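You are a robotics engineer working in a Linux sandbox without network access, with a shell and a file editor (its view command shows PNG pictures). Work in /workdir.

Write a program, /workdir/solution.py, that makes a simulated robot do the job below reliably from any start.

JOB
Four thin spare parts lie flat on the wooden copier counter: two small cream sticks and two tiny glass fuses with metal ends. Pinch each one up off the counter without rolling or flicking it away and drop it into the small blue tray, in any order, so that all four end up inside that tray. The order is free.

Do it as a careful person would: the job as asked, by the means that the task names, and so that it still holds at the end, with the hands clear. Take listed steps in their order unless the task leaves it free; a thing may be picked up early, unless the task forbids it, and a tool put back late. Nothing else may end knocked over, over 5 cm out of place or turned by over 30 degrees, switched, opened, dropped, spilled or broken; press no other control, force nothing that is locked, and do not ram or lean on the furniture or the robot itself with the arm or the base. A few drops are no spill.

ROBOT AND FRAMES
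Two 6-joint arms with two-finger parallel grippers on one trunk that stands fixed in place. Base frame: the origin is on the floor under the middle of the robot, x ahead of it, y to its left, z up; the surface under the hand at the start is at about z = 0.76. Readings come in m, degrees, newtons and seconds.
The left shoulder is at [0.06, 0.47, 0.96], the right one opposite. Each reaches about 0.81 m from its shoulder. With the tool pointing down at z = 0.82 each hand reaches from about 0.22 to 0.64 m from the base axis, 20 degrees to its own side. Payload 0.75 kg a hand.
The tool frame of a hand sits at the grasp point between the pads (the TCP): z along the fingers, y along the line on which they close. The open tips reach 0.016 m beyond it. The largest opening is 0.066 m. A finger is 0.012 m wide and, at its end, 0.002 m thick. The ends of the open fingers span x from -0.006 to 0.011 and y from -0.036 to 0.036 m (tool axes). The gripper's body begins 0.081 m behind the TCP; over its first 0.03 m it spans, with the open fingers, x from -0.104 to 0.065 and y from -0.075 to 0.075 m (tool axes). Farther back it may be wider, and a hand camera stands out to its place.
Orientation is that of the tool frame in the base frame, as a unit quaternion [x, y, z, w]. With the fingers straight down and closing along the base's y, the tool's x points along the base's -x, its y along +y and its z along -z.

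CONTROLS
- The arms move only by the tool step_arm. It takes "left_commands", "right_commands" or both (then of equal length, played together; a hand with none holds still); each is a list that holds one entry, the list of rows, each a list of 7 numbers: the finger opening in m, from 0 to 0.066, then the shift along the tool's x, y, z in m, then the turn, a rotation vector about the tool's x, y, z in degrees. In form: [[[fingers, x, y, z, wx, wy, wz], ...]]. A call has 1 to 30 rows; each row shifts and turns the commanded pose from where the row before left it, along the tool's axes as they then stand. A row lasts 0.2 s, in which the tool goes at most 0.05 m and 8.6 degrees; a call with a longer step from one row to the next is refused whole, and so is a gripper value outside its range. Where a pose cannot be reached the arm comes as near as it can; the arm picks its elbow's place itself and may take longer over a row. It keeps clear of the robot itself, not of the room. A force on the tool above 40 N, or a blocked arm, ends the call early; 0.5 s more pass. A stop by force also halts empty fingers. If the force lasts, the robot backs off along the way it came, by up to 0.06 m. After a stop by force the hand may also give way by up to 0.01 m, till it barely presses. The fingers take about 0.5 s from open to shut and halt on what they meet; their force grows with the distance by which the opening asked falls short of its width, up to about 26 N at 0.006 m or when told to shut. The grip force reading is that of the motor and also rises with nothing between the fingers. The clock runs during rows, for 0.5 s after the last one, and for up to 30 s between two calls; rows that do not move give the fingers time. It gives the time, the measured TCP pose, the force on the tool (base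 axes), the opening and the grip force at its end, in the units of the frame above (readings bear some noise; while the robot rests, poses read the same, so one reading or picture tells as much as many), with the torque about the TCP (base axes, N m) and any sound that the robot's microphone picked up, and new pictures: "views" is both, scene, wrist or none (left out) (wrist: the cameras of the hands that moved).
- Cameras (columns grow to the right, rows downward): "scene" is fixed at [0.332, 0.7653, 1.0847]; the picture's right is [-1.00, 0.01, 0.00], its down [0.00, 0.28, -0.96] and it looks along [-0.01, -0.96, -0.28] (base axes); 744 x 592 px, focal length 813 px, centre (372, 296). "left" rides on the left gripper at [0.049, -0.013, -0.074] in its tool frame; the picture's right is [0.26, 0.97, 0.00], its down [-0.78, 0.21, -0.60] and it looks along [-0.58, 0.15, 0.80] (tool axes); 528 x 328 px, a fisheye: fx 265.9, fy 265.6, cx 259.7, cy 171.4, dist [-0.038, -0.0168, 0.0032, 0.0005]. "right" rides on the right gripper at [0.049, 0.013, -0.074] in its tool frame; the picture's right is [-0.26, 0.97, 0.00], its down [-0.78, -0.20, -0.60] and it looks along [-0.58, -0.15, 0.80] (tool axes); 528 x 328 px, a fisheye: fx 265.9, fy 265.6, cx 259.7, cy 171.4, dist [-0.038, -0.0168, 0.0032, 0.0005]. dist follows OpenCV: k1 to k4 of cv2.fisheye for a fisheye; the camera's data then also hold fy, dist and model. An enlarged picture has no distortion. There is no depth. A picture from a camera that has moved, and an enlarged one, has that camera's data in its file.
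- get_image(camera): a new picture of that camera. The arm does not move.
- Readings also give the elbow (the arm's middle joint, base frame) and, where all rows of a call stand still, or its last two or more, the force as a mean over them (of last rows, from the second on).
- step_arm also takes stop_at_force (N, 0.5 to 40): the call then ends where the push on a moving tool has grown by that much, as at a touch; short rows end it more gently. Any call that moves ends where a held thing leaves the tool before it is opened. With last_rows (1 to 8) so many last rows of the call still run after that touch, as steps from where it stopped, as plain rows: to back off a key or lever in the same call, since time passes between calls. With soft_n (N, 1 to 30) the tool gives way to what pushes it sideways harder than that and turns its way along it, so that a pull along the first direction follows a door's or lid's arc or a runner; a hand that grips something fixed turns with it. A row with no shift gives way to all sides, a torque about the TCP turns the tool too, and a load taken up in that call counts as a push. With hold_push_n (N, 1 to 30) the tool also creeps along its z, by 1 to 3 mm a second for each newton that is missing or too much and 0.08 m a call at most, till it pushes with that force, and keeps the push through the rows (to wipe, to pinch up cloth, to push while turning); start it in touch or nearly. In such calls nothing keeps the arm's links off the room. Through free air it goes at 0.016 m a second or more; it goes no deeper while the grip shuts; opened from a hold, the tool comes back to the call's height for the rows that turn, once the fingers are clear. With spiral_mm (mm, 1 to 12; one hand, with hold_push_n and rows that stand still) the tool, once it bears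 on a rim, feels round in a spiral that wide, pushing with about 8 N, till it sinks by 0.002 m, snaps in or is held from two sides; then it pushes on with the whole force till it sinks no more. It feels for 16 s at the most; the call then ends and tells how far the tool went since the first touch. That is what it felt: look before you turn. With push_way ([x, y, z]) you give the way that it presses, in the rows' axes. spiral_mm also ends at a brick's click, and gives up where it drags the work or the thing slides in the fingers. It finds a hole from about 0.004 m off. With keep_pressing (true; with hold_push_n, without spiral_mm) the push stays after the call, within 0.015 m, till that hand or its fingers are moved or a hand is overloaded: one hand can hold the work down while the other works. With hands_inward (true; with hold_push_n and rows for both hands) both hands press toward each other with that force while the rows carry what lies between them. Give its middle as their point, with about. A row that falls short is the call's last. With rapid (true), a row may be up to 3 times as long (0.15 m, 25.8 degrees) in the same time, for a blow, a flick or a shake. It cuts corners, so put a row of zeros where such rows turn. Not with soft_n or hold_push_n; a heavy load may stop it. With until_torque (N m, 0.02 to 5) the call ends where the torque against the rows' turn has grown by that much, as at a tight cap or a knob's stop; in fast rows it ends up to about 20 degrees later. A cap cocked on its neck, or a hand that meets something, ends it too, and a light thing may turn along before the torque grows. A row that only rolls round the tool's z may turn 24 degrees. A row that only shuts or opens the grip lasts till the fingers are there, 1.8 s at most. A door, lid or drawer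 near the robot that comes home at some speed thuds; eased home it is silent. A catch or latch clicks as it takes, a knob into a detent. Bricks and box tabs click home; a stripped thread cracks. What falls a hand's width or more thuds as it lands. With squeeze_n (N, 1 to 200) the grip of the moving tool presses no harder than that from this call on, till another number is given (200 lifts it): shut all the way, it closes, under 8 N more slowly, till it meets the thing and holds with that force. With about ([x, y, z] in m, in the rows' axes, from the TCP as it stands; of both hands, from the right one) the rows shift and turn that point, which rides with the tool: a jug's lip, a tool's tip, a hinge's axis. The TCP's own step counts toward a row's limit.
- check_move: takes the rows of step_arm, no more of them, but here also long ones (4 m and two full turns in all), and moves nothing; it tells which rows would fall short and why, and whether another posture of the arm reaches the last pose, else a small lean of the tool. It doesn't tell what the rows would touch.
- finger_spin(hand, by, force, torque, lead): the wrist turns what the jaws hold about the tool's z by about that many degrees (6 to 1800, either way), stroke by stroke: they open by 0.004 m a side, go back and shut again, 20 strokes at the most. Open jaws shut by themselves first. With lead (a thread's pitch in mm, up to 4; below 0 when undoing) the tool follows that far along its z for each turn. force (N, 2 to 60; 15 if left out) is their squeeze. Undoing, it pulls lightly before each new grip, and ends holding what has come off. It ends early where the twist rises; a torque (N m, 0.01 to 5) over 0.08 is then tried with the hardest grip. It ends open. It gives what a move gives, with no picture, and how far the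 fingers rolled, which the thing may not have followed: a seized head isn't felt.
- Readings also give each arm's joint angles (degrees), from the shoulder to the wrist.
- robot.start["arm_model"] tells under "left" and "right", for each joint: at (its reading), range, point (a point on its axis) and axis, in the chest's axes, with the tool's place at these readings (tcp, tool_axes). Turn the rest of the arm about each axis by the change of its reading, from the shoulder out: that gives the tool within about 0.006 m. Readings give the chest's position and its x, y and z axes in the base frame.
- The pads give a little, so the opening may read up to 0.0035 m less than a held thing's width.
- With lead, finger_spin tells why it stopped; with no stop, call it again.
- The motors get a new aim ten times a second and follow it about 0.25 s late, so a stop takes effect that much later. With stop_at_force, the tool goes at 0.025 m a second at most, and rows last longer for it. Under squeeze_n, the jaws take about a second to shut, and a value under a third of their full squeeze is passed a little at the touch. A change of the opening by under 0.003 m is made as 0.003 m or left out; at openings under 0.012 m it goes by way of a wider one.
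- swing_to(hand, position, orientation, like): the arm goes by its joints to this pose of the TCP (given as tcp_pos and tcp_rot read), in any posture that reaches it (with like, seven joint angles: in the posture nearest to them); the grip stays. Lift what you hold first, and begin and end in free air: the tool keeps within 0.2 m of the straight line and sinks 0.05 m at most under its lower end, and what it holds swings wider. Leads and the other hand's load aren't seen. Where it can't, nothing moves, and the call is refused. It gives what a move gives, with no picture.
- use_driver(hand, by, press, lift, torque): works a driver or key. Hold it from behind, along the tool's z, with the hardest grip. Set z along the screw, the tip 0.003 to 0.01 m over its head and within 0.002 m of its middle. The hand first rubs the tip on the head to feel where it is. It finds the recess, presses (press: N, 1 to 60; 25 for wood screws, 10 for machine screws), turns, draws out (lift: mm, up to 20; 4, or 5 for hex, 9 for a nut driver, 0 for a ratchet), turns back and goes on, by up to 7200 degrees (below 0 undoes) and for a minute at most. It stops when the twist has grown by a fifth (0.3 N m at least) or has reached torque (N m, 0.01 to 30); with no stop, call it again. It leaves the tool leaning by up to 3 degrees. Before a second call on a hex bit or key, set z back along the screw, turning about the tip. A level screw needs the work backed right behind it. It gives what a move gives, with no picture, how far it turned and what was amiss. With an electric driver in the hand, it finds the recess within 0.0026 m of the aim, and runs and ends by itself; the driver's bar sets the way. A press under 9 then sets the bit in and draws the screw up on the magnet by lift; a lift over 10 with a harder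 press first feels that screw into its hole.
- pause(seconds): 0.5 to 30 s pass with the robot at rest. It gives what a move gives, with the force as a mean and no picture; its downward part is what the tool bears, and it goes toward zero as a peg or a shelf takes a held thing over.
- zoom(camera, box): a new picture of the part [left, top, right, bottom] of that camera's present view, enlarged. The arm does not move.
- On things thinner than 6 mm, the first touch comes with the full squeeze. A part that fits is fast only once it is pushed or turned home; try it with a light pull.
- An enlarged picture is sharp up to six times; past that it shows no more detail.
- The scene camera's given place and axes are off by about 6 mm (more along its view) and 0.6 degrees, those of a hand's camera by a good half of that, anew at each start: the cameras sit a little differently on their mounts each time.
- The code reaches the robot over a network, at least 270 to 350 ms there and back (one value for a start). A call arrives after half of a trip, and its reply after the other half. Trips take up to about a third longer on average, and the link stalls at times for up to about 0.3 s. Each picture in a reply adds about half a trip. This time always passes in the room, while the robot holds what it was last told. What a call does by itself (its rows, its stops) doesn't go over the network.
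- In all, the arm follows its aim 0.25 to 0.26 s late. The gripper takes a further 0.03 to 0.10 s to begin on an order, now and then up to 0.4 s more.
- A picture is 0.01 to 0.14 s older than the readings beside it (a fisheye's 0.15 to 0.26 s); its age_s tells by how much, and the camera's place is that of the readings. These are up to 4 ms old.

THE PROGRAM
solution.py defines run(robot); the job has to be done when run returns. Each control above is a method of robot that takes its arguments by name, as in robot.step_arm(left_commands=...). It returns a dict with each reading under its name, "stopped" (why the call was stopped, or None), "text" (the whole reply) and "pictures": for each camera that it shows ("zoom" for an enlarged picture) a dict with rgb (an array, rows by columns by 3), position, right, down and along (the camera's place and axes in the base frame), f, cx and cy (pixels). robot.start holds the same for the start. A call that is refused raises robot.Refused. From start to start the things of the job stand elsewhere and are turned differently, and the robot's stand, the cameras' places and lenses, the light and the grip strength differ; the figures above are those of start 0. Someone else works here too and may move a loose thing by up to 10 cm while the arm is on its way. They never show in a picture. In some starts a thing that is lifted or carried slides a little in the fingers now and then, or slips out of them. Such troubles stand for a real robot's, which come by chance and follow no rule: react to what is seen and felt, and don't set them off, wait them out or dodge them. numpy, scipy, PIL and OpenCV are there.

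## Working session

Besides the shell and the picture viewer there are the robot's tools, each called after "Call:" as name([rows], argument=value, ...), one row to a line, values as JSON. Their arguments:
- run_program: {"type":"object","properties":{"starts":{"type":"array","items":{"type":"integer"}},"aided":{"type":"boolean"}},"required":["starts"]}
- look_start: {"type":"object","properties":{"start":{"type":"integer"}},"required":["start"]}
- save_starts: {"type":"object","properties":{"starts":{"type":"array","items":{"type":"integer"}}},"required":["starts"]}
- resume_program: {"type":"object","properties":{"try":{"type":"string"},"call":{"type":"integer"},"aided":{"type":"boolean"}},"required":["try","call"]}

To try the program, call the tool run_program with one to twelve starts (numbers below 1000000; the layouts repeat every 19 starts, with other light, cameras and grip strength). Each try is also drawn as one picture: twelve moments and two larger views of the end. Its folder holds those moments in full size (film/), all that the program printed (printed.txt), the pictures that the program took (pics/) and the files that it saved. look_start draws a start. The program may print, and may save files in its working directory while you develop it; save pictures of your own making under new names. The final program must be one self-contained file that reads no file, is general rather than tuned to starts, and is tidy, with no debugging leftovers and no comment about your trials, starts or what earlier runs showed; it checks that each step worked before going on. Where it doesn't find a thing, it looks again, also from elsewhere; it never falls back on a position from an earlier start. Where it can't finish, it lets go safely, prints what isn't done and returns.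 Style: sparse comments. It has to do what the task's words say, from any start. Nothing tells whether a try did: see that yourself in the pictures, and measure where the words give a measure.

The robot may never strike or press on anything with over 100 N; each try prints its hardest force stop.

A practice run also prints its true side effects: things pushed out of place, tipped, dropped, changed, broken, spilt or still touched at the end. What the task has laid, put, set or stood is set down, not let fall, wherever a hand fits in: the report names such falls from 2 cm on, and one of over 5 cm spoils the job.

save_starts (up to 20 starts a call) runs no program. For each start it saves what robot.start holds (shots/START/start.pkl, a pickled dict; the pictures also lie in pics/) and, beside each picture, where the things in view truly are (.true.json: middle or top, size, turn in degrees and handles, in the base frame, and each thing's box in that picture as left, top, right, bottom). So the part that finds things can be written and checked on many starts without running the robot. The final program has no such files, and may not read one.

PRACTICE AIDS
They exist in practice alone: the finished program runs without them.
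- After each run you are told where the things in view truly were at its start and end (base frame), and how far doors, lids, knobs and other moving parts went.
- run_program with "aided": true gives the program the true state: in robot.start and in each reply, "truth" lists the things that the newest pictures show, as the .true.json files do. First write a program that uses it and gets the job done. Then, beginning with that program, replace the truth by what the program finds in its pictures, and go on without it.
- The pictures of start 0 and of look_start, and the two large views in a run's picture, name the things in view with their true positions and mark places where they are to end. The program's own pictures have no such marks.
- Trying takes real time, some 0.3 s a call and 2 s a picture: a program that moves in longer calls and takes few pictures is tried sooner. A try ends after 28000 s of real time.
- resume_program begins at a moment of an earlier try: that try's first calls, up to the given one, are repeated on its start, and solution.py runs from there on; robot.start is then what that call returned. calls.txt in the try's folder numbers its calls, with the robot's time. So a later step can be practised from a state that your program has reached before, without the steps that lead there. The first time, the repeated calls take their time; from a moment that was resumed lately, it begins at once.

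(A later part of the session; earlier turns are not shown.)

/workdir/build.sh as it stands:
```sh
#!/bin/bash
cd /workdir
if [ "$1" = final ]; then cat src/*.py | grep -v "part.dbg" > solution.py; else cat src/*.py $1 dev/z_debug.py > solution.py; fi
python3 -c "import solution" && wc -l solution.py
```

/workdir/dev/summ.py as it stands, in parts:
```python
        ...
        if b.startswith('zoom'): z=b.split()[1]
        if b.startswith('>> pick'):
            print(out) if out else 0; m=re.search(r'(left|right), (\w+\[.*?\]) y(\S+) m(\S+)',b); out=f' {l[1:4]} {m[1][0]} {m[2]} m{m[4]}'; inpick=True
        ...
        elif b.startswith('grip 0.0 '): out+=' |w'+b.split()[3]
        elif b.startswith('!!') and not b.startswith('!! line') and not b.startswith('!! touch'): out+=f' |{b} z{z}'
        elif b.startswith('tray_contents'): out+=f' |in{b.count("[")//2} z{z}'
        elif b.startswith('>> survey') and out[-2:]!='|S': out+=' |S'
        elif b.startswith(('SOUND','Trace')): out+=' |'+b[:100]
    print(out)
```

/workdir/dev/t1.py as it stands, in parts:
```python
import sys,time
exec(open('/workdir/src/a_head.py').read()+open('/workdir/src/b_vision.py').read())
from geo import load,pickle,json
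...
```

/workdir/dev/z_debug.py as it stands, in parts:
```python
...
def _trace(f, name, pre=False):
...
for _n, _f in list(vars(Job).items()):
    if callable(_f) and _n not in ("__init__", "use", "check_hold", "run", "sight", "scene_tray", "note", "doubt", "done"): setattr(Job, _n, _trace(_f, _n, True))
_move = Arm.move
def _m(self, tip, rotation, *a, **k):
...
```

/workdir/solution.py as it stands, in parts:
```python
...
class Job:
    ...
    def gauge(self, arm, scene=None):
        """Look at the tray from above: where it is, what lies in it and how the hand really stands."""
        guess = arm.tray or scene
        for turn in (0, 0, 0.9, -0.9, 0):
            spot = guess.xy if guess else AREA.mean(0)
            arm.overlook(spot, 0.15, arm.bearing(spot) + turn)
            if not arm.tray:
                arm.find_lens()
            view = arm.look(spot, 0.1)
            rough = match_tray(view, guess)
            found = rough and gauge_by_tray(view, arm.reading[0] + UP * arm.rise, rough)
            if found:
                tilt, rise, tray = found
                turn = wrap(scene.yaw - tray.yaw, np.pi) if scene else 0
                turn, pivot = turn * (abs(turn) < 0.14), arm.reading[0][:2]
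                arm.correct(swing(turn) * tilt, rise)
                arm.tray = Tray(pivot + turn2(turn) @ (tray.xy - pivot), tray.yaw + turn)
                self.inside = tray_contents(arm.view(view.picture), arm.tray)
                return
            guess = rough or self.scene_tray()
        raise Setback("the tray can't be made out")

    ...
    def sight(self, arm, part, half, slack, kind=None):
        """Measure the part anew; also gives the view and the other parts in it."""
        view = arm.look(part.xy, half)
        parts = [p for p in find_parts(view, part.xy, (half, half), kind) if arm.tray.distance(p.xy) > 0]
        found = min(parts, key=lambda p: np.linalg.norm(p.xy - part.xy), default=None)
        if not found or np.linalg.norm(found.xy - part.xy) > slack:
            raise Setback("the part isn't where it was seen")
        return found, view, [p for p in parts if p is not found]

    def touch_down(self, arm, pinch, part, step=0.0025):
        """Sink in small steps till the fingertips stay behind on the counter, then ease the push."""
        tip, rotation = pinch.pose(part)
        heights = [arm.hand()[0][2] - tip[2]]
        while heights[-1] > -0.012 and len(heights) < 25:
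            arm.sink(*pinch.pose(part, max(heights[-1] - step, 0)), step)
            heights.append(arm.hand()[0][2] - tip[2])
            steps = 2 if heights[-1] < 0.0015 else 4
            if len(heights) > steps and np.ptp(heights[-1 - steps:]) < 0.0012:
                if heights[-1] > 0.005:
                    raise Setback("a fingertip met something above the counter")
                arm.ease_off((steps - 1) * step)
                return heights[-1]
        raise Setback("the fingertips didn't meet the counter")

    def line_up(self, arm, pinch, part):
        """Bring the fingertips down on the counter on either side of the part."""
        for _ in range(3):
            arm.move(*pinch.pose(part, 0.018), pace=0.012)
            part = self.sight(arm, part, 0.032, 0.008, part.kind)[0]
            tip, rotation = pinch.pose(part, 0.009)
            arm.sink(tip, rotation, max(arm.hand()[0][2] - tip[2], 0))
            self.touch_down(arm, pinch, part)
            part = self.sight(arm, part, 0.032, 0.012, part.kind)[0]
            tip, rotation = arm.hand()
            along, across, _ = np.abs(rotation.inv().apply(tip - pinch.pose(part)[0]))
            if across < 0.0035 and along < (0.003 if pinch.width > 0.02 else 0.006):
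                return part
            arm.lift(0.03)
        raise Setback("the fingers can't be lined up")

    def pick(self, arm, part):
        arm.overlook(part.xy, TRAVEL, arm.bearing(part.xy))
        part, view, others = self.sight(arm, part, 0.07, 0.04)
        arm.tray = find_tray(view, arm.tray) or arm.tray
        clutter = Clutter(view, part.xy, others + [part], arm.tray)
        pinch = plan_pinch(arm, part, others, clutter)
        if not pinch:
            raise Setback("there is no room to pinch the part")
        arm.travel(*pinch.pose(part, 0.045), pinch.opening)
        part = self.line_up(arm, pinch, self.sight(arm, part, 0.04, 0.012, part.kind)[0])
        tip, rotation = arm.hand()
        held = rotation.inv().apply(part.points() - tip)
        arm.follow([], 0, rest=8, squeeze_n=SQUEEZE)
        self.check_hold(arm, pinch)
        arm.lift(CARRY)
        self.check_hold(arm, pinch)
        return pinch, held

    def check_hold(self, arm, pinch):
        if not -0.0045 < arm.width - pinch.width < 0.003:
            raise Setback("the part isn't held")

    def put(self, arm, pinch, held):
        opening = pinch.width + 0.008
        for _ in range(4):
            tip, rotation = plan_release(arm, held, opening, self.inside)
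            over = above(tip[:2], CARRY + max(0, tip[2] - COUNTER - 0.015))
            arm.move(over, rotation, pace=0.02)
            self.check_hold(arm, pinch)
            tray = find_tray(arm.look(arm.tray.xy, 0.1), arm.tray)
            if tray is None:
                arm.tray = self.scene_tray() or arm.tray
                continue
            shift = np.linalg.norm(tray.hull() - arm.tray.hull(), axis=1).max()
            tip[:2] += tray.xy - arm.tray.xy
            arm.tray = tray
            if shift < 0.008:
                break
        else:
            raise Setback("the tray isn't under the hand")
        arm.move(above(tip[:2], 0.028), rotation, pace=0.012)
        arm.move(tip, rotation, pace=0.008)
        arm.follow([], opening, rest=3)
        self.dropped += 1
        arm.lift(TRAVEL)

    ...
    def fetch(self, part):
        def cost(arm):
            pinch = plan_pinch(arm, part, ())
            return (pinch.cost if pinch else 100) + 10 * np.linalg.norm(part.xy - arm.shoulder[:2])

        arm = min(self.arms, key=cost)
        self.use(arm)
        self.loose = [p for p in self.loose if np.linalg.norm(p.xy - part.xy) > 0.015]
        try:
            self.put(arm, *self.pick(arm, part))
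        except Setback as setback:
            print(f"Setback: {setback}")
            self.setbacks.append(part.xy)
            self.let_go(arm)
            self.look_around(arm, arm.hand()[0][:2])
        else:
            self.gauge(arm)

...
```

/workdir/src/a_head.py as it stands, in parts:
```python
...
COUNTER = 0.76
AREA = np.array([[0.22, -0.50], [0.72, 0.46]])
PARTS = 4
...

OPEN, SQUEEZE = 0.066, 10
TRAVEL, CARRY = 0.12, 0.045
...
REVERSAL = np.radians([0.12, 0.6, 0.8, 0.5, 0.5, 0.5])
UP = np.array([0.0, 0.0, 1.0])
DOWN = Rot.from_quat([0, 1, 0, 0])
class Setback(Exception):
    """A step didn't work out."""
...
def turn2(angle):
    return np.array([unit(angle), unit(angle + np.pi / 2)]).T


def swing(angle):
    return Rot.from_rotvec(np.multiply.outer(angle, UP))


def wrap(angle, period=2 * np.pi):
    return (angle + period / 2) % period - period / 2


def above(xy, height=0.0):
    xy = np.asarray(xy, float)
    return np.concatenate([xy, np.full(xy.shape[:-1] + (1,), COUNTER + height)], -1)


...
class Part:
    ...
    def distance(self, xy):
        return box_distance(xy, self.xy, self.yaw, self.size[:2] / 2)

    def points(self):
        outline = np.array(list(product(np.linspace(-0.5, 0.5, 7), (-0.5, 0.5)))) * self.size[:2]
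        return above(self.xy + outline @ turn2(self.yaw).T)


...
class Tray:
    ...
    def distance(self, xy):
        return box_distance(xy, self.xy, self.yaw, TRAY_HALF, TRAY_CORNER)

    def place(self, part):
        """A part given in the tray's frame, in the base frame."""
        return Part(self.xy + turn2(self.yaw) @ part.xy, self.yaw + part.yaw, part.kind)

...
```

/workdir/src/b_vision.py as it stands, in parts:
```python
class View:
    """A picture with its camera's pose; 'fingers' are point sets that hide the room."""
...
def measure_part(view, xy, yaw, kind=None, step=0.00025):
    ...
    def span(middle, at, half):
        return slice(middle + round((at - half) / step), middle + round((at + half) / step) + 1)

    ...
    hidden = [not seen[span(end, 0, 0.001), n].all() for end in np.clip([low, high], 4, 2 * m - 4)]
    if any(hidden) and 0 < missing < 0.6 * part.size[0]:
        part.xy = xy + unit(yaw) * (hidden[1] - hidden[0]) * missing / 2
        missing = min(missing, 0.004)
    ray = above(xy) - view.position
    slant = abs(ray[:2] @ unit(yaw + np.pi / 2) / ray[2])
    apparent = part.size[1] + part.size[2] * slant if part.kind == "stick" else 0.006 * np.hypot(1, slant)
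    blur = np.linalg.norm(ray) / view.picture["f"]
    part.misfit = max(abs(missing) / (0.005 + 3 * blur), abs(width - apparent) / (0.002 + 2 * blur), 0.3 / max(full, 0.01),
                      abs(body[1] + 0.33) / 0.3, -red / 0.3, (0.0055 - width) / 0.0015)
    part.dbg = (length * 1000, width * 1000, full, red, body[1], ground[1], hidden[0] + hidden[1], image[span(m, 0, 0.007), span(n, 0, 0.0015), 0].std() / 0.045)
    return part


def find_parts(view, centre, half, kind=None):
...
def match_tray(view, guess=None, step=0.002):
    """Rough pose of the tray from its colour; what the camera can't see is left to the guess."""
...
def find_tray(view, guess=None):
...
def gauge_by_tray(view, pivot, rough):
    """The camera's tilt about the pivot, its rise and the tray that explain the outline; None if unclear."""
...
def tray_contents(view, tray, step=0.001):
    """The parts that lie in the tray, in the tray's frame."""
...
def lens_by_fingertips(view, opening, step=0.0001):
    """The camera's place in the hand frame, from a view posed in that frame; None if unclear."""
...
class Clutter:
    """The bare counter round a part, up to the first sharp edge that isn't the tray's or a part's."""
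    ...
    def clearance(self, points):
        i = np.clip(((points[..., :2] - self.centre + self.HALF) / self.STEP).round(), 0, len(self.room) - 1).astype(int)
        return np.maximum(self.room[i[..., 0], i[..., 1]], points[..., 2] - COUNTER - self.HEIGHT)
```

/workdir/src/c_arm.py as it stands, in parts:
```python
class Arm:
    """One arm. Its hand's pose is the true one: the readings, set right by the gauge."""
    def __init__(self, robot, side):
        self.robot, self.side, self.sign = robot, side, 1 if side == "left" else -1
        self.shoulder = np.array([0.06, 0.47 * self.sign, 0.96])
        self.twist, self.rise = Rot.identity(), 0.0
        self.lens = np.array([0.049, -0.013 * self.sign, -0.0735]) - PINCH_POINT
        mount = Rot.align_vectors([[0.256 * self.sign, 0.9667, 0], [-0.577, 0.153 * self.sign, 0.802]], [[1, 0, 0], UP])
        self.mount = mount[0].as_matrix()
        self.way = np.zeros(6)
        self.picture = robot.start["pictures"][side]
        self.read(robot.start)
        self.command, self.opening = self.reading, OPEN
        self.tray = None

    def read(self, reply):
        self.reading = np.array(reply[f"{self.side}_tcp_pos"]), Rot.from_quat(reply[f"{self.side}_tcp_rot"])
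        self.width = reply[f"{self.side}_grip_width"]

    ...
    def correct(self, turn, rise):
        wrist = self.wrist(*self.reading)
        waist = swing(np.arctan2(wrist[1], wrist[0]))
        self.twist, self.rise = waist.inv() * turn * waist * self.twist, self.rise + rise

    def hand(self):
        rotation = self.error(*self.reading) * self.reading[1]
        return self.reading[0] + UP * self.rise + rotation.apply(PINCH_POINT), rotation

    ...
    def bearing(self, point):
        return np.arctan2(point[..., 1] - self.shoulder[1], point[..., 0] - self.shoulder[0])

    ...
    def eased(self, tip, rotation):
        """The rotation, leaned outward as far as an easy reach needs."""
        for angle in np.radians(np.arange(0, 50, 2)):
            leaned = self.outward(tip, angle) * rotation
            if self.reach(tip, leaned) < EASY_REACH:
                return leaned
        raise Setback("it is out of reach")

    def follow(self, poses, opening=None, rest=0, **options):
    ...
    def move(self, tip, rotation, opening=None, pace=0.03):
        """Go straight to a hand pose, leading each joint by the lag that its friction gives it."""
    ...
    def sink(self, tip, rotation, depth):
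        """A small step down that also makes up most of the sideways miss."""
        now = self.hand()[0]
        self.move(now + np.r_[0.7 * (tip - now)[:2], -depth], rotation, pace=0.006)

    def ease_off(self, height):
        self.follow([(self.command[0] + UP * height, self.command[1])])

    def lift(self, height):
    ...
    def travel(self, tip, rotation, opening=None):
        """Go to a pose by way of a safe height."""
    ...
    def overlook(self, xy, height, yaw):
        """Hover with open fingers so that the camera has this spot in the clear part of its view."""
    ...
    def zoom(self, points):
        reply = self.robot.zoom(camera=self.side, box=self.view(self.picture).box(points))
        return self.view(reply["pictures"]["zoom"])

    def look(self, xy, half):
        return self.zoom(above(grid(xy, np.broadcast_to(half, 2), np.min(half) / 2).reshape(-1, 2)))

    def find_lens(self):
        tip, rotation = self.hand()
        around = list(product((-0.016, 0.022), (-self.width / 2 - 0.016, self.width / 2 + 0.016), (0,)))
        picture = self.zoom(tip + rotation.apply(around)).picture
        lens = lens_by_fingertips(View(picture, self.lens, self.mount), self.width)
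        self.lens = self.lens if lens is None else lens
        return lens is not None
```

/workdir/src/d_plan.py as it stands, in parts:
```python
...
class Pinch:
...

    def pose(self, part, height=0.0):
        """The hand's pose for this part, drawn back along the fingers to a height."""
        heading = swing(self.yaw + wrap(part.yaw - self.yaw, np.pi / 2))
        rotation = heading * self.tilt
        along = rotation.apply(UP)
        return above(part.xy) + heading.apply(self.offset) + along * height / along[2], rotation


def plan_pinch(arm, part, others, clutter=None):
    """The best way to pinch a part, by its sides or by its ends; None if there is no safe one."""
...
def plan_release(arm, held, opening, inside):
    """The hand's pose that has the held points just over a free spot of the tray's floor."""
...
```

```bash
cd /workdir; python3 - <<'E'
s=open('src/b_vision.py').read()
s=s.replace('''    part.misfit = max(abs(missing) / (0.005 + 3 * blur), abs(width - apparent) / (0.002 + 2 * blur), 0.3 / max(full, 0.01),
                      abs(body[1] + 0.33) / 0.3, -red / 0.3, (0.0055 - width) / 0.0015)
''','''    mottled = image[span(m, 0, 0.007), span(n, 0, 0.0015), 0].std() / (0.11 if part.kind == "stick" else 0.25)
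    part.misfit = max(abs(missing) / (0.005 + 3 * blur), abs(width - apparent) / (0.002 + 2 * blur), mottled,
                      0.3 / max(full, 0.01), abs(body[1] + 0.33) / 0.3, -red / 0.3, (0.0055 - width) / 0.0015)
''')
open('src/b_vision.py','w').write(s)
s=open('src/a_head.py').read()
s=s.replace('OPEN, SQUEEZE = 0.066, 10','OPEN, SQUEEZES = 0.066, (10, 20)')
s=s.replace('''UP = np.array''','''# Round by round: where the left hand hovers to search (x, y, height, yaw), and how doubtful a find may be.
ROUNDS = [([(0.34, 0.10, 0.22, 0.0), (0.34, 0.28, 0.22, 0.0)], 0.75),
          ([(0.42, 0.15, 0.20, 0.0), (0.42, 0.32, 0.20, 0.0)], 0.9),
          ([(0.50, 0.06, 0.18, -0.6), (0.33, 0.04, 0.20, -0.9), (0.33, 0.22, 0.20, -0.6), (0.46, 0.34, 0.20, 0.5)], 1.1),
          ([(0.40, 0.06, 0.18, 0.4), (0.52, 0.20, 0.18, 0.0), (0.34, 0.36, 0.18, 0.4)], 1.4)]
UP = np.array''')
open('src/a_head.py','w').write(s)
E
cat > src/e_job.py <<'E'
class Job:
    def __init__(self, robot):
        self.robot = robot
        self.arms = [Arm(robot, "left"), Arm(robot, "right")]
        self.busy = None
        self.loose, self.inside, self.misses, self.lifted = [], [], [], 0

    def attempt(self, step, arm, *args):
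        """Run a step; after a setback, let go and rise."""
        for retreats in range(4):
            try:
                step(arm, *args)
                return not retreats
            except (Setback, self.robot.Refused) as setback:
                print(f"Setback: {setback}")
                step, args = self.let_go, ()
        return False

    def let_go(self, arm):
        if arm.opening == 0:
            arm.follow([], max(arm.width, 0.006) + 0.008, rest=3)
        arm.lift(TRAVEL)

    def park(self, arm):
        arm.travel(above([0.33, 0.33 * arm.sign], 0.22), DOWN, OPEN)

    def use(self, arm):
        if self.busy not in (arm, None):
            self.attempt(self.park, self.busy)
            if arm.tray and self.busy.tray and arm.tray.shift(self.busy.tray) > 0.025:
                arm.tray = self.busy.tray
        self.busy = arm

    def scene_tray(self):
        return find_tray(View(self.robot.get_image(camera="scene")["pictures"]["scene"]))

    def gauge(self, arm, scene=None):
        """Look at the tray from above: where it is, what lies in it and how the hand really stands."""
        guess = arm.tray or scene
        for turn in (0, 0, 0.9, -0.9, 0):
            spot = guess.xy if guess else AREA.mean(0) + [0, 0.15 * turn]
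            arm.overlook(spot, 0.15, arm.bearing(spot) + turn)
            arm.find_lens()
            view = arm.look(spot, 0.1)
            rough = match_tray(view, guess)
            found = rough and gauge_by_tray(view, arm.reading[0] + UP * arm.rise, rough)
            if found:
                tilt, rise, tray = found
                turn = wrap(scene.yaw - tray.yaw, np.pi) if scene else 0
                turn, pivot = turn * (abs(turn) < 0.14), arm.reading[0][:2]
                arm.correct(swing(turn) * tilt, rise)
                arm.tray = Tray(pivot + turn2(turn) @ (tray.xy - pivot), tray.yaw + turn)
                self.inside = tray_contents(arm.view(view.picture), arm.tray)
                return
            guess = rough or self.scene_tray()
            arm.tray = guess or arm.tray
        raise Setback("the tray can't be made out")

    def note(self, arm, parts):
        for part in sorted(parts, key=lambda p: p.misfit):
            twins = [p for p in self.loose if np.linalg.norm(part.xy - p.xy) < 0.015]
            if arm.tray.distance(part.xy) > 0 and all(part.misfit < p.misfit for p in twins):
                self.loose = [p for p in self.loose if p not in twins] + [part]

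    def survey(self, arm, x, y, height, yaw):
        tip = above([x, y * arm.sign], height)
        arm.travel(tip, arm.eased(tip, swing(yaw * arm.sign) * DOWN), OPEN)
        centre, half = np.array([0.46, y * arm.sign]), np.array([0.21, 0.17])
        self.note(arm, find_parts(arm.look(centre, half), centre, half))

    def look_around(self, arm, spot):
        for turn in (0, 0.9):
            arm.overlook(spot, 0.2, arm.bearing(spot) + turn * arm.sign)
            self.note(arm, find_parts(arm.look(spot, 0.12), spot, (0.13, 0.13)))

    def sight(self, arm, part, half, slack, kind=None):
        """Measure the part anew; also gives the view and the other parts in it."""
        view = arm.look(part.xy, half)
        parts = [p for p in find_parts(view, part.xy, (half, half), kind) if arm.tray.distance(p.xy) > 0]
        near = [p for p in parts if np.linalg.norm(p.xy - part.xy) < slack]
        if not near:
            raise Setback("the part isn't where it was seen")
        found = min(near, key=lambda p: np.linalg.norm(p.xy - part.xy) / slack + p.misfit)
        return found, view, [p for p in parts if p is not found]

    def approach(self, arm, part):
        """Plan the pinch from above and hover over the part with the fingers set for it."""
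        arm.overlook(part.xy, TRAVEL, arm.bearing(part.xy) + (0, 0.9, -0.9)[self.tries(part) % 3])
        part, view, others = self.sight(arm, part, 0.07, 0.04)
        arm.tray = find_tray(view, arm.tray) or arm.tray
        clutter = Clutter(view, part.xy, others + [part], arm.tray)
        pinch = plan_pinch(arm, part, others, clutter)
        if not pinch:
            raise Setback("there is no room to pinch the part")
        arm.travel(*pinch.pose(part, 0.045), pinch.opening)
        seen = self.sight(arm, part, 0.04, 0.012, part.kind)[0]
        if abs(wrap(seen.yaw - part.yaw, np.pi)) > 0.3:
            raise Setback("the part has turned")
        return seen, pinch, clutter

    def touch_down(self, arm, pinch, part, step=0.0025):
        """Sink in small steps till the fingertips stay behind on the counter, then ease the push."""
        level = pinch.pose(part)[0][2]
        heights = [arm.hand()[0][2] - level]
        while heights[-1] > -0.012 and len(heights) < 25:
            arm.sink(*pinch.pose(part, max(heights[-1] - step, 0)), step)
            heights.append(arm.hand()[0][2] - level)
            steps = 2 if heights[-1] < 0.0015 else 4
            if len(heights) > steps and np.ptp(heights[-1 - steps:]) < 0.0012:
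                if heights[-1] > 0.01:
                    raise Setback("a fingertip met something above the counter")
                arm.ease_off((steps - 1) * step)
                return heights[-1]  # part.dbg
                return
        raise Setback("the fingertips didn't meet the counter")

    def line_up(self, arm, pinch, part):
        """Bring the fingertips down on the counter on either side of the part."""
        for _ in range(3):
            arm.move(*pinch.pose(part, 0.018), pace=0.012)
            part = self.sight(arm, part, 0.032, 0.008, part.kind)[0]
            tip, rotation = pinch.pose(part, 0.009)
            arm.sink(tip, rotation, max(arm.hand()[0][2] - tip[2], 0))
            self.touch_down(arm, pinch, part)
            part = self.sight(arm, part, 0.032, 0.012, part.kind)[0]
            tip, rotation = arm.hand()
            along, across, _ = np.abs(rotation.inv().apply(tip - pinch.pose(part)[0]))
            if across < 0.0035 and along < (0.003 if pinch.width > 0.02 else 0.006):
                return part
            arm.lift(0.03)
        raise Setback("the fingers can't be lined up")

    def check_hold(self, arm, pinch):
        if not pinch.holds(arm.width):
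            raise Setback("the part isn't held")

    def grip(self, arm, pinch):
        """Shut gently; where the fingertips drag on the counter, ease the push and squeeze harder."""
        for squeeze in SQUEEZES:
            arm.follow([], 0, rest=8, squeeze_n=squeeze)
            if arm.width < pinch.width + 0.001:
                break
            arm.ease_off(0.003)
        self.check_hold(arm, pinch)

    def put(self, arm, pinch, held, clutter):
        opening = pinch.width + 0.008
        for _ in range(5):
            tip, rotation = plan_release(arm, held, opening, self.inside)
            over = above(tip[:2], CARRY + max(0, tip[2] - COUNTER - 0.015))
            if clutter.blocks(arm.hand()[0], over):
                arm.travel(over, rotation)
            else:
                arm.move(over, rotation, pace=0.02)
            self.check_hold(arm, pinch)
            expected, seen = arm.tray, find_tray(arm.look(arm.tray.xy, 0.1), arm.tray)
            arm.tray = seen or self.scene_tray() or expected
            if seen and seen.shift(expected) < 0.008:
                break
        else:
            raise Setback("the tray isn't under the hand")
        tip[:2] += seen.xy - expected.xy
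        arm.move(above(tip[:2], 0.028), rotation, pace=0.012)
        arm.move(tip, rotation, pace=0.008)
        self.check_hold(arm, pinch)
        arm.follow([], opening, rest=3)

    def carry(self, arm, part):
        part, pinch, clutter = self.approach(arm, part)
        part = self.line_up(arm, pinch, part)
        tip, rotation = arm.hand()
        self.grip(arm, pinch)
        try:
            arm.lift(CARRY)
            self.check_hold(arm, pinch)
            self.lifted += 1
            self.put(arm, pinch, rotation.inv().apply(part.points() - tip), clutter)
        except Setback:
            if arm.opening == 0 and pinch.holds(arm.width):
                arm.travel(tip + UP * 0.003, rotation)
            raise
        arm.lift(TRAVEL)

    def fetch(self, part):
        def cost(arm):
            pinch = plan_pinch(arm, part, ())
            return ((pinch.cost if pinch else 100) + 10 * np.linalg.norm(part.xy - arm.shoulder[:2])
                    + 3 * self.tries(part, arm))

        arm = min((arm for arm in self.arms if arm.tray), key=cost)
        self.use(arm)
        self.loose = [p for p in self.loose if np.linalg.norm(p.xy - part.xy) > 0.015]
        count, lifted = len(self.inside), self.lifted
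        self.attempt(self.carry, arm, part)
        spot = arm.hand()[0][:2]
        if self.lifted > lifted:
            self.attempt(self.gauge, arm)
        if len(self.inside) <= count:
            self.misses.append((arm, part.xy))
            self.attempt(self.look_around, arm, spot)

    def tries(self, part, arm=None):
        return sum(np.linalg.norm(part.xy - xy) < 0.02 for by, xy in self.misses if arm in (by, None))

    def doubt(self, part):
        return part.misfit + 0.15 * self.tries(part)

    def done(self):
        return min(self.lifted, len(self.inside)) >= PARTS

    def search(self, stations, scene):
        for arm in sorted(self.arms, key=lambda arm: arm is not self.busy):
            self.use(arm)
            self.attempt(self.gauge, arm, scene)
            if self.done():
                return
            for station in stations if arm.tray else ():
                self.attempt(self.survey, arm, *station)

    def run(self):
        for arm in self.arms:
            self.attempt(self.park, arm)
        scene = self.scene_tray()
        for stations, limit in ROUNDS:
            self.search(stations, scene)
            while not self.done() and self.loose and min(map(self.doubt, self.loose)) < limit:
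                self.fetch(min(self.loose, key=self.doubt))
            if self.done():
                break
            scene = None
        self.attempt(self.park, self.busy)
        missing = PARTS - min(self.lifted, len(self.inside))
        print(f"Not done: {missing} of the parts not seen in the tray." if missing > 0 else "All parts are in the tray.")


def run(robot):
    Job(robot).run()
E
python3 - <<'E'
s=open('/workdir/src/a_head.py').read()
s=s.replace('''    def place(self, part):''','''    def shift(self, other):
        """About how far its corners lie from those of another pose."""
        return np.linalg.norm(self.xy - other.xy) + 0.05 * abs(wrap(self.yaw - other.yaw, np.pi))

    def place(self, part):''')
open('/workdir/src/a_head.py','w').write(s)
s=open('/workdir/src/d_plan.py').read()
s=s.replace('''    def pose(self, part, height=0.0):''','''    def holds(self, width):
        return -0.0045 < width - self.width < 0.003

    def pose(self, part, height=0.0):''')
open('/workdir/src/d_plan.py','w').write(s)
s=open('/workdir/src/b_vision.py').read()
s=s.rstrip('\n')+'''

    def blocks(self, start, goal):
        """Whether the way leads closer to something than it starts."""
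        way = np.linspace(start[:2], goal[:2], 60)
        room = self.clearance(above(way[np.abs(way - self.centre).max(1) < self.HALF]))
        return len(room) > 0 and room.min() < min(room[0] - 0.003, 0.025)


'''
open('/workdir/src/b_vision.py','w').write(s)
s=open('/workdir/src/c_arm.py').read()
s=s.replace("        self.tray = None\n","        self.tray, self.lens_found = None, False\n")
old=s[s.index("    def find_lens(self):"):]
new='''    def find_lens(self):
        if self.lens_found:
            return
        tip, rotation = self.hand()
        around = list(product((-0.016, 0.022), (-self.width / 2 - 0.016, self.width / 2 + 0.016), (0,)))
        picture = self.zoom(tip + rotation.apply(around)).picture
        lens = lens_by_fingertips(View(picture, self.lens, self.mount), self.width)
        if lens is not None:
            self.lens, self.lens_found = lens, True


'''
s=s.replace(old,new)
open('/workdir/src/c_arm.py','w').write(s)
s=open('/workdir/dev/z_debug.py').read()
s=s.replace('"note", "doubt", "done"','"note", "doubt", "done", "tries", "attempt", "search"')
s=s.replace("_move = Arm.move","Clutter.blocks = _trace(Clutter.blocks, 'blocks')\n_move = Arm.move")
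open('/workdir/dev/z_debug.py','w').write(s)
s=open('/workdir/dev/summ.py').read()
s=s.replace("'>> pick'","'>> approach'").replace("not b.startswith('!! line') and not b.startswith('!! touch')","b.split()[1] in ('carry','gauge','survey','park','let_go','look_around')").replace("        elif b.startswith(('SOUND'","        elif b=='blocks -> True': out+=' |HIGH'\n        elif b.startswith(('SOUND'")
open('/workdir/dev/summ.py','w').write(s)
E
grep -h "correct" runs/008_*/log.txt | cut -c1-120 | awk 'NR%3==0'; ./build.sh
```

```text
[ 47 t84]    correct left [-2.4 -0.2 -2.6] rise-1.0 lens [ 39.4 -11.4 -89.2]
[174 t316]    correct left [-2.4 -0.2 -2.6] rise-0.8 lens [ 39.4 -11.4 -89.2]
[ 47 t83]    correct left [ 1.5 -1.8  0.2] rise1.6 lens [ 42.4 -13.3 -91.3]
[141 t237]    correct right [ 7.4 -1.  -5.6] rise2.6 lens [ 43.3   7.5 -89.8]
[ 61 t106]    correct left [-1.3  1.5  2. ] rise-1.3 lens [ 43.1 -17.3 -88.3]
[156 t257]    correct left [-1.5  1.8  2. ] rise-0.5 lens [ 43.1 -17.3 -88.3]
[ 60 t104]    correct left [-2.6  0.4  0.8] rise-0.6 lens [ 43.3  -9.8 -89.2]
[166 t273]    correct right [-4.9 -0.6  1.7] rise-3.6 lens [ 44.   16.4 -92.4]
1066 solution.py
```

```bash
cd /workdir; sed -i 's/        guess = arm.tray or scene$/        guess = arm.tray = arm.tray or scene/' src/e_job.py; ./build.sh
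```

```text
1066 solution.py
```

Call:
run_program(starts=[20,21,22,24,25,31,33,34])

```text
start 20: the program ran to its end; ended at 260 s after 147 calls; force stops 0; side effects: none; picture: runs/009_start20/film.png
truly, at the start (base frame, m): bridge saddle middle [0.563, 0.122, 0.762], turned 132.0 degrees; label dish top [0.435, -0.029, 0.764], turned 123.0 degrees; bridge saddle middle [0.459, -0.15, 0.762], turned -150.0 degrees; glass fuse middle [0.551, 0.248, 0.763], turned 14.0 degrees; glass fuse middle [0.453, -0.29, 0.763], turned -68.0 degrees; label dish middle [0.435, -0.029, 0.77], turned 123.0 degrees; card in a pouch middle [0.45, 0.35, 0.761], turned -87.0 degrees; rubber stamp middle [0.53, -0.32, 0.799], turned -90.0 degrees; index card middle [0.43, -0.43, 0.761], turned -90.0 degrees
truly, at the end (base frame, m): bridge saddle middle [0.417, -0.001, 0.766], turned 131.0 degrees; label dish top [0.435, -0.029, 0.764], turned 123.0 degrees; bridge saddle middle [0.453, -0.044, 0.766], turned -131.0 degrees; glass fuse middle [0.43, -0.044, 0.767], turned -3.0 degrees; glass fuse middle [0.418, -0.026, 0.767], turned 139.0 degrees; card in a pouch middle [0.45, 0.35, 0.761], turned -87.0 degrees; index card middle [0.43, -0.43, 0.761], turned -90.0 degrees; rubber stamp middle [0.53, -0.32, 0.799], turned -90.0 degrees; card in a pouch middle [0.45, 0.52, 0.761], turned -90.0 degrees; pouch press power switch middle [0.575, 0.5, 0.787], turned to -0.0 degrees (shut 0.0, open 46.0); label dish middle [0.435, -0.029, 0.77], turned 123.0 degrees; pouch press lid middle [0.706, 0.44, 0.855], turned to -0.0 degrees (shut 0.0, open 85.0); pouch press middle [0.709, 0.44, 0.81], turned -90.0 degrees
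truly, parts that move: pouch press power switch turns from 0 (shut) to 46 (open) degrees: -0 at the start, -0 to -0 on the way, -0 at the end; copier copy button slides from 0 (shut) to 3 (open) mm: -0 at the start, -0 to -0 on the way, -0 at the end; pouch press lid turns from 0 (shut) to 85 (open) degrees: -0 at the start, -0 to -0 on the way, -0 at the end; comb punch lever turns from 0 (shut) to 60 (open) degrees: -0 at the start, -0 to -0 on the way, -0 at the end
Setback: the part isn't where it was seen
All parts are in the tray.

start 21: the program ran to its end; ended at 274 s after 163 calls; force stops 0; side effects: none; picture: runs/009_start21/film.png
truly, at the start (base frame, m): bridge saddle middle [0.358, 0.043, 0.762], turned 130.0 degrees; label dish top [0.393, -0.083, 0.764], turned -85.0 degrees; bridge saddle middle [0.481, -0.118, 0.762], turned 83.0 degrees; glass fuse middle [0.542, 0.101, 0.763], turned -101.0 degrees; glass fuse middle [0.49, -0.248, 0.763], turned -34.0 degrees; rubber stamp middle [0.53, -0.37, 0.799], turned -90.0 degrees; label dish middle [0.393, -0.083, 0.77], turned -85.0 degrees; card in a pouch middle [0.45, 0.3, 0.761], turned -87.0 degrees; index card middle [0.43, -0.48, 0.761], turned -90.0 degrees; comb punch lever middle [0.779, 0.02, 1.026], turned to -0.0 degrees (shut 0.0, open 60.0)
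truly, at the end (base frame, m): bridge saddle middle [0.387, -0.076, 0.766], turned 108.0 degrees; label dish top [0.393, -0.083, 0.764], turned -85.0 degrees; bridge saddle middle [0.405, -0.093, 0.766], turned 68.0 degrees; glass fuse middle [0.38, -0.057, 0.767], turned -88.0 degrees; glass fuse middle [0.392, -0.109, 0.767], turned 58.0 degrees; card in a pouch middle [0.45, 0.3, 0.761], turned -87.0 degrees; rubber stamp middle [0.53, -0.37, 0.799], turned -90.0 degrees; index card middle [0.43, -0.48, 0.761], turned -90.0 degrees; card in a pouch middle [0.45, 0.47, 0.761], turned -90.0 degrees; pouch press power switch middle [0.575, 0.45, 0.787], turned to -0.0 degrees (shut 0.0, open 46.0); label dish middle [0.393, -0.083, 0.77], turned -85.0 degrees; copier copy button middle [0.427, 0.68, 1.004], slid to -0.0 (shut 0.0, open 0.003); pouch press lid middle [0.706, 0.39, 0.855], turned to -0.0 degrees (shut 0.0, open 85.0); pouch press middle [0.709, 0.39, 0.81], turned -90.0 degrees
truly, parts that move: comb punch lever turns from 0 (shut) to 60 (open) degrees: -0 at the start, -0 to -0 on the way, -0 at the end; pouch press power switch turns from 0 (shut) to 46 (open) degrees: -0 at the start, -0 to -0 on the way, -0 at the end; copier copy button slides from 0 (shut) to 3 (open) mm: -0 at the start, -0 to -0 on the way, -0 at the end; pouch press lid turns from 0 (shut) to 85 (open) degrees: -0 at the start, -0 to -0 on the way, -0 at the end
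Setback: the part isn't where it was seen
All parts are in the tray.

start 22: the program ran to its end; ended at 286 s after 164 calls; force stops 0; side effects: none; picture: runs/009_start22/film.png
truly, at the start (base frame, m): bridge saddle middle [0.401, 0.302, 0.762], turned 160.0 degrees; label dish top [0.408, 0.088, 0.764], turned -119.0 degrees; bridge saddle middle [0.492, -0.131, 0.762], turned -137.0 degrees; glass fuse middle [0.451, 0.276, 0.763], turned -16.0 degrees; glass fuse middle [0.452, -0.049, 0.763], turned 128.0 degrees; card in a pouch middle [0.4, 0.4, 0.761], turned -87.0 degrees; pouch press lid middle [0.656, 0.49, 0.855], turned to -0.0 degrees (shut 0.0, open 85.0); pouch press power switch middle [0.525, 0.55, 0.787], turned to -0.0 degrees (shut 0.0, open 46.0); pouch press middle [0.659, 0.49, 0.81], turned -90.0 degrees; card in a pouch middle [0.4, 0.57, 0.761], turned -90.0 degrees; label dish middle [0.408, 0.088, 0.77], turned -119.0 degrees; comb punch lever middle [0.729, 0.12, 1.026], turned to -0.0 degrees (shut 0.0, open 60.0); rubber stamp middle [0.48, -0.27, 0.799], turned -90.0 degrees; pouch press plug middle [0.867, 0.42, 0.885], turned -90.0 degrees; comb punch middle [0.68, 0.12, 0.81], turned -90.0 degrees; pouch press cord middle [0.834, 0.447, 0.792]
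truly, at the end (base frame, m): bridge saddle middle [0.39, 0.082, 0.766], turned -156.0 degrees; label dish top [0.407, 0.087, 0.764], turned -119.0 degrees; bridge saddle middle [0.417, 0.108, 0.766], turned -121.0 degrees; glass fuse middle [0.404, 0.057, 0.77], turned 33.0 degrees; glass fuse middle [0.417, 0.074, 0.767], turned 28.0 degrees; index card middle [0.38, -0.38, 0.761], turned -90.0 degrees; card in a pouch middle [0.4, 0.4, 0.761], turned -87.0 degrees; rubber stamp middle [0.48, -0.27, 0.799], turned -90.0 degrees; label dish middle [0.407, 0.087, 0.77], turned -119.0 degrees; card in a pouch middle [0.4, 0.57, 0.761], turned -90.0 degrees; pouch press power switch middle [0.525, 0.55, 0.787], turned to -0.0 degrees (shut 0.0, open 46.0); pouch press lid middle [0.656, 0.49, 0.855], turned to -0.0 degrees (shut 0.0, open 85.0); pouch press middle [0.659, 0.49, 0.81], turned -90.0 degrees; pupil tray middle [0.7, -0.31, 0.78], turned -90.0 degrees; comb punch lever middle [0.729, 0.12, 1.026], turned to -0.0 degrees (shut 0.0, open 60.0)
truly, parts that move: pouch press lid turns from 0 (shut) to 85 (open) degrees: -0 at the start, -0 to -0 on the way, -0 at the end; pouch press power switch turns from 0 (shut) to 46 (open) degrees: -0 at the start, -0 to -0 on the way, -0 at the end; comb punch lever turns from 0 (shut) to 60 (open) degrees: -0 at the start, -0 to -0 on the way, -0 at the end
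Setback: the part isn't where it was seen
All parts are in the tray.

start 24: the program ran to its end; ended at 246 s after 147 calls; force stops 0; side effects: none; picture: runs/009_start24/film.png
truly, at the start (base frame, m): bridge saddle middle [0.335, 0.248, 0.762], turned 140.0 degrees; label dish top [0.363, -0.015, 0.764], turned -172.0 degrees; bridge saddle middle [0.31, -0.206, 0.762], turned -33.0 degrees; glass fuse middle [0.471, 0.181, 0.763], turned 97.0 degrees; glass fuse middle [0.382, -0.175, 0.763], turned -71.0 degrees; label dish middle [0.363, -0.015, 0.77], turned -172.0 degrees; card in a pouch middle [0.4, 0.35, 0.761], turned -87.0 degrees; rubber stamp middle [0.48, -0.32, 0.799], turned -90.0 degrees; comb punch lever middle [0.729, 0.07, 1.026], turned to -0.0 degrees (shut 0.0, open 60.0)
truly, at the end (base frame, m): bridge saddle middle [0.375, -0.015, 0.766], turned -150.0 degrees; label dish top [0.363, -0.015, 0.764], turned -172.0 degrees; bridge saddle middle [0.341, -0.029, 0.766], turned -32.0 degrees; glass fuse middle [0.335, -0.004, 0.767], turned 98.0 degrees; glass fuse middle [0.386, 0.0, 0.767], turned 18.0 degrees; card in a pouch middle [0.4, 0.35, 0.761], turned -87.0 degrees; rubber stamp middle [0.48, -0.32, 0.799], turned -90.0 degrees; index card middle [0.38, -0.43, 0.761], turned -90.0 degrees; card in a pouch middle [0.4, 0.52, 0.761], turned -90.0 degrees; pouch press lid middle [0.656, 0.44, 0.855], turned to -0.0 degrees (shut 0.0, open 85.0); label dish middle [0.363, -0.015, 0.77], turned -172.0 degrees; pouch press middle [0.659, 0.44, 0.81], turned -90.0 degrees; pupil tray middle [0.7, -0.36, 0.78], turned -90.0 degrees
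truly, parts that move: comb punch lever turns from 0 (shut) to 60 (open) degrees: -0 at the start, -0 to -0 on the way, -0 at the end; pouch press lid turns from 0 (shut) to 85 (open) degrees: -0 at the start, -0 to -0 on the way, -0 at the end
Setback: the part isn't where it was seen
All parts are in the tray.

start 25: the program ran to its end; ended at 305 s after 172 calls; force stops 0; side effects: none; picture: runs/009_start25/film.png
truly, at the start (base frame, m): bridge saddle middle [0.483, -0.007, 0.762], turned -172.0 degrees; label dish top [0.343, -0.048, 0.764], turned -60.0 degrees; bridge saddle middle [0.507, -0.142, 0.762], turned 52.0 degrees; glass fuse middle [0.303, 0.178, 0.763], turned -30.0 degrees; glass fuse middle [0.396, -0.209, 0.763], turned -19.0 degrees; label dish middle [0.343, -0.048, 0.77], turned -60.0 degrees; card in a pouch middle [0.4, 0.3, 0.761], turned -87.0 degrees; rubber stamp middle [0.48, -0.37, 0.799], turned -90.0 degrees; comb punch lever middle [0.729, 0.02, 1.026], turned to -0.0 degrees (shut 0.0, open 60.0); index card middle [0.38, -0.48, 0.761], turned -90.0 degrees; comb punch middle [0.68, 0.02, 0.81], turned -90.0 degrees; card in a pouch middle [0.4, 0.47, 0.761], turned -90.0 degrees
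truly, at the end (base frame, m): bridge saddle middle [0.314, -0.026, 0.766], turned 135.0 degrees; label dish top [0.343, -0.048, 0.764], turned -60.0 degrees; bridge saddle middle [0.354, -0.067, 0.766], turned 128.0 degrees; glass fuse middle [0.353, -0.042, 0.767], turned -24.0 degrees; glass fuse middle [0.335, -0.038, 0.767], turned -20.0 degrees; card in a pouch middle [0.4, 0.3, 0.761], turned -87.0 degrees; rubber stamp middle [0.48, -0.37, 0.799], turned -90.0 degrees; card in a pouch middle [0.4, 0.47, 0.761], turned -90.0 degrees; index card middle [0.38, -0.48, 0.761], turned -90.0 degrees; pouch press lid middle [0.656, 0.39, 0.855], turned to -0.0 degrees (shut 0.0, open 85.0); label dish middle [0.343, -0.048, 0.77], turned -60.0 degrees; pouch press middle [0.659, 0.39, 0.81], turned -90.0 degrees; pupil tray middle [0.7, -0.41, 0.78], turned -90.0 degrees
truly, parts that move: comb punch lever turns from 0 (shut) to 60 (open) degrees: -0 at the start, -0 to -0 on the way, -0 at the end; pouch press lid turns from 0 (shut) to 85 (open) degrees: -0 at the start, -0 to -0 on the way, -0 at the end; pouch press power switch turns from 0 (shut) to 46 (open) degrees: -0 at the start, -0 to -0 on the way, -0 at the end
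Setback: the part isn't where it was seen
All parts are in the tray.

start 31: the program ran to its end; ended at 251 s after 156 calls; force stops 0; side effects: none; picture: runs/009_start31/film.png
truly, at the start (base frame, m): bridge saddle middle [0.431, 0.209, 0.762], turned 90.0 degrees; label dish top [0.477, 0.034, 0.764], turned -120.0 degrees; bridge saddle middle [0.612, -0.123, 0.762], turned -60.0 degrees; glass fuse middle [0.561, 0.147, 0.763], turned 96.0 degrees; glass fuse middle [0.589, -0.238, 0.763], turned 35.0 degrees; label dish middle [0.477, 0.034, 0.77], turned -120.0 degrees; card in a pouch middle [0.5, 0.35, 0.761], turned -87.0 degrees
truly, at the end (base frame, m): bridge saddle middle [0.478, 0.058, 0.766], turned 78.0 degrees; label dish top [0.477, 0.034, 0.764], turned -120.0 degrees; bridge saddle middle [0.47, 0.024, 0.766], turned -45.0 degrees; glass fuse middle [0.48, 0.006, 0.767], turned 122.0 degrees; glass fuse middle [0.44, 0.014, 0.767], turned -23.0 degrees; card in a pouch middle [0.5, 0.35, 0.761], turned -87.0 degrees; index card middle [0.48, -0.43, 0.761], turned -90.0 degrees; rubber stamp middle [0.58, -0.32, 0.799], turned -90.0 degrees; card in a pouch middle [0.5, 0.52, 0.761], turned -90.0 degrees; label dish middle [0.477, 0.034, 0.77], turned -120.0 degrees; copier copy button middle [0.477, 0.73, 1.004], slid to -0.0 (shut 0.0, open 0.003)
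truly, parts that move: copier copy button slides from 0 (shut) to 3 (open) mm: -0 at the start, -0 to -0 on the way, -0 at the end; comb punch lever turns from 0 (shut) to 60 (open) degrees: -0 at the start, -0 to -0 on the way, -0 at the end; pouch press power switch turns from 0 (shut) to 46 (open) degrees: -0 at the start, -0 to -0 on the way, -0 at the end; pouch press lid turns from 0 (shut) to 85 (open) degrees: -0 at the start, -0 to -0 on the way, -0 at the end
All parts are in the tray.

start 33: the program ran to its end; ended at 4064 s after 1529 calls; force stops 0; side effects: none; picture: runs/009_start33/film.png
truly, at the start (base frame, m): bridge saddle middle [0.379, 0.081, 0.762], turned -16.0 degrees; label dish top [0.499, -0.005, 0.764], turned -7.0 degrees; bridge saddle middle [0.481, -0.123, 0.762], turned -51.0 degrees; glass fuse middle [0.395, 0.168, 0.763], turned -81.0 degrees; glass fuse middle [0.572, -0.125, 0.763], turned -156.0 degrees; label dish middle [0.499, -0.005, 0.77], turned -7.0 degrees; rubber stamp middle [0.53, -0.32, 0.799], turned -90.0 degrees; card in a pouch middle [0.45, 0.35, 0.761], turned -87.0 degrees; index card middle [0.43, -0.43, 0.761], turned -90.0 degrees
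truly, at the end (base frame, m): bridge saddle middle [0.479, 0.01, 0.766], turned 29.0 degrees; label dish top [0.499, -0.005, 0.764], turned -7.0 degrees; bridge saddle middle [0.51, -0.018, 0.766], turned 12.0 degrees; glass fuse middle [0.534, 0.003, 0.767], turned -174.0 degrees; glass fuse middle [0.67, -0.129, 0.763], turned 102.0 degrees; card in a pouch middle [0.45, 0.35, 0.761], turned -87.0 degrees; index card middle [0.43, -0.43, 0.761], turned -90.0 degrees; rubber stamp middle [0.53, -0.32, 0.799], turned -90.0 degrees; card in a pouch middle [0.45, 0.52, 0.761], turned -90.0 degrees; pouch press power switch middle [0.575, 0.5, 0.787], turned to -0.0 degrees (shut 0.0, open 46.0); copier copy button middle [0.427, 0.73, 1.004], slid to -0.0 (shut 0.0, open 0.003); pouch press lid middle [0.706, 0.44, 0.855], turned to -0.0 degrees (shut 0.0, open 85.0); pouch press middle [0.709, 0.44, 0.81], turned -90.0 degrees; label dish middle [0.499, -0.005, 0.77], turned -7.0 degrees
truly, parts that move: pouch press power switch turns from 0 (shut) to 46 (open) degrees: -0 at the start, -0 to -0 on the way, -0 at the end; copier copy button slides from 0 (shut) to 3 (open) mm: -0 at the start, -0 to -0 on the way, -0 at the end; pouch press lid turns from 0 (shut) to 85 (open) degrees: -0 at the start, -0 to -0 on the way, -0 at the end; comb punch lever turns from 0 (shut) to 60 (open) degrees: -0 at the start, -0 to -0 on the way, -0 at the end; top tea counter drawer slides from 0 (shut) to 475 (open) mm: 0 at the start, 0 to 0 on the way, 0 at the end; kettle switch turns from 0 (shut) to 14 (open) degrees: 0 at the start, 0 to 0 on the way, 0 at the end
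 part isn't where it was seen
Setback: the part isn't where it was seen
Setback: the part isn't where it was seen
Setback: the part isn't where it was seen
Setback: the part isn't where it was seen
Setback: the part isn't where it was seen
Setback: the part isn't where it was seen
Setback: the part isn't where it was seen
Setback: the part isn't where it was seen
Setback: the part isn't where it was seen
Setback: the part isn't where it was seen
Setback: the part isn't where it was seen
Setback: the part isn't where it was seen
Setback: the part isn't where it was seen
Setback: the part isn't where it was seen
Setback: the part isn't where it was seen
Setback: the part isn't where it was seen
Setback: the part isn't where it was seen
Setback: the part isn't where it was seen
Setback: the part isn't where it was seen
Setback: the part isn't where it was seen
Setback: the part isn't where it was seen
Setback: the part isn't where it was seen
Setback: the part isn't where it was seen
Setback: the part isn't where it was seen
Setback: the part isn't where it was seen
Setback: the part isn't where it was seen
Setback: the part isn't where it was seen
Setback: the part isn't where it was seen
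Setback: the part isn't where it was seen
Setback: the part isn't where it was seen
Setback: the part isn't where it was seen
Setback: the part isn't where it was seen
Setback: the part isn't where it was seen
Setback: the part isn't where it was seen
Setback: the part isn't where it was seen
Setback: the part isn't where it was seen
Setback: the part isn't where it was seen
Setback: the part isn't where it was seen
Setback: the part isn't where it was seen
Setback: the part isn't where it was seen
Setback: the part isn't where it was seen
Setback: the part isn't where it was seen
Setback: the part isn't where it was seen
Setback: the part isn't where it was seen
Setback: the part isn't where it was seen
Setback: the part isn't where it was seen
Setback: the part isn't where it was seen
Setback: the part isn't where it was seen
Setback: the part isn't where it was seen
Setback: the part isn't where it was seen
Setback: the part isn't where it was seen
Setback: the part isn't where it was seen
Setback: the part isn't where it was seen
Setback: the part isn't where it was seen
Setback: the part isn't where it was seen
Setback: the part has turned
Setback: the part isn't where it was seen
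Setback: the part isn't where it was seen
Not done: 1 of the parts not seen in the tray.

start 34: the program ran to its end; ended at 233 s after 142 calls; force stops 0; side effects: none; picture: runs/009_start34/film.png
truly, at the start (base frame, m): bridge saddle middle [0.485, 0.165, 0.762], turned -164.0 degrees; label dish top [0.464, -0.107, 0.764], turned 89.0 degrees; bridge saddle middle [0.34, -0.107, 0.762], turned 135.0 degrees; glass fuse middle [0.416, 0.168, 0.763], turned 143.0 degrees; glass fuse middle [0.356, -0.21, 0.763], turned 162.0 degrees; card in a pouch middle [0.4, 0.3, 0.761], turned -87.0 degrees; label dish middle [0.464, -0.107, 0.77], turned 89.0 degrees; comb punch lever middle [0.729, 0.02, 1.026], turned to -0.0 degrees (shut 0.0, open 60.0); rubber stamp middle [0.48, -0.37, 0.799], turned -90.0 degrees; comb punch middle [0.68, 0.02, 0.81], turned -90.0 degrees
truly, at the end (base frame, m): bridge saddle middle [0.452, -0.076, 0.766], turned 164.0 degrees; label dish top [0.462, -0.105, 0.764], turned 90.0 degrees; bridge saddle middle [0.458, -0.096, 0.766], turned 154.0 degrees; glass fuse middle [0.477, -0.096, 0.767], turned 160.0 degrees; glass fuse middle [0.461, -0.13, 0.767], turned 131.0 degrees; card in a pouch middle [0.4, 0.3, 0.761], turned -87.0 degrees; rubber stamp middle [0.48, -0.37, 0.799], turned -90.0 degrees; card in a pouch middle [0.4, 0.47, 0.761], turned -90.0 degrees; index card middle [0.38, -0.48, 0.761], turned -90.0 degrees; pouch press power switch middle [0.525, 0.45, 0.787], turned to -0.0 degrees (shut 0.0, open 46.0); label dish middle [0.462, -0.105, 0.77], turned 90.0 degrees; pouch press lid middle [0.656, 0.39, 0.855], turned to -0.0 degrees (shut 0.0, open 85.0); pouch press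 middle [0.659, 0.39, 0.81], turned -90.0 degrees; pupil tray middle [0.7, -0.41, 0.78], turned -90.0 degrees
truly, parts that move: comb punch lever turns from 0 (shut) to 60 (open) degrees: -0 at the start, -0 to -0 on the way, -0 at the end; pouch press power switch turns from 0 (shut) to 46 (open) degrees: -0 at the start, -0 to -0 on the way, -0 at the end; copier copy button slides from 0 (shut) to 3 (open) mm: -0 at the start, -0 to -0 on the way, -0 at the end; pouch press lid turns from 0 (shut) to 85 (open) degrees: -0 at the start, -0 to -0 on the way, -0 at the end
Setback: it is out of reach
Setback: it is out of reach
Setback: it is out of reach
Setback: it is out of reach
Setback: it is out of reach
All parts are in the tray.
```

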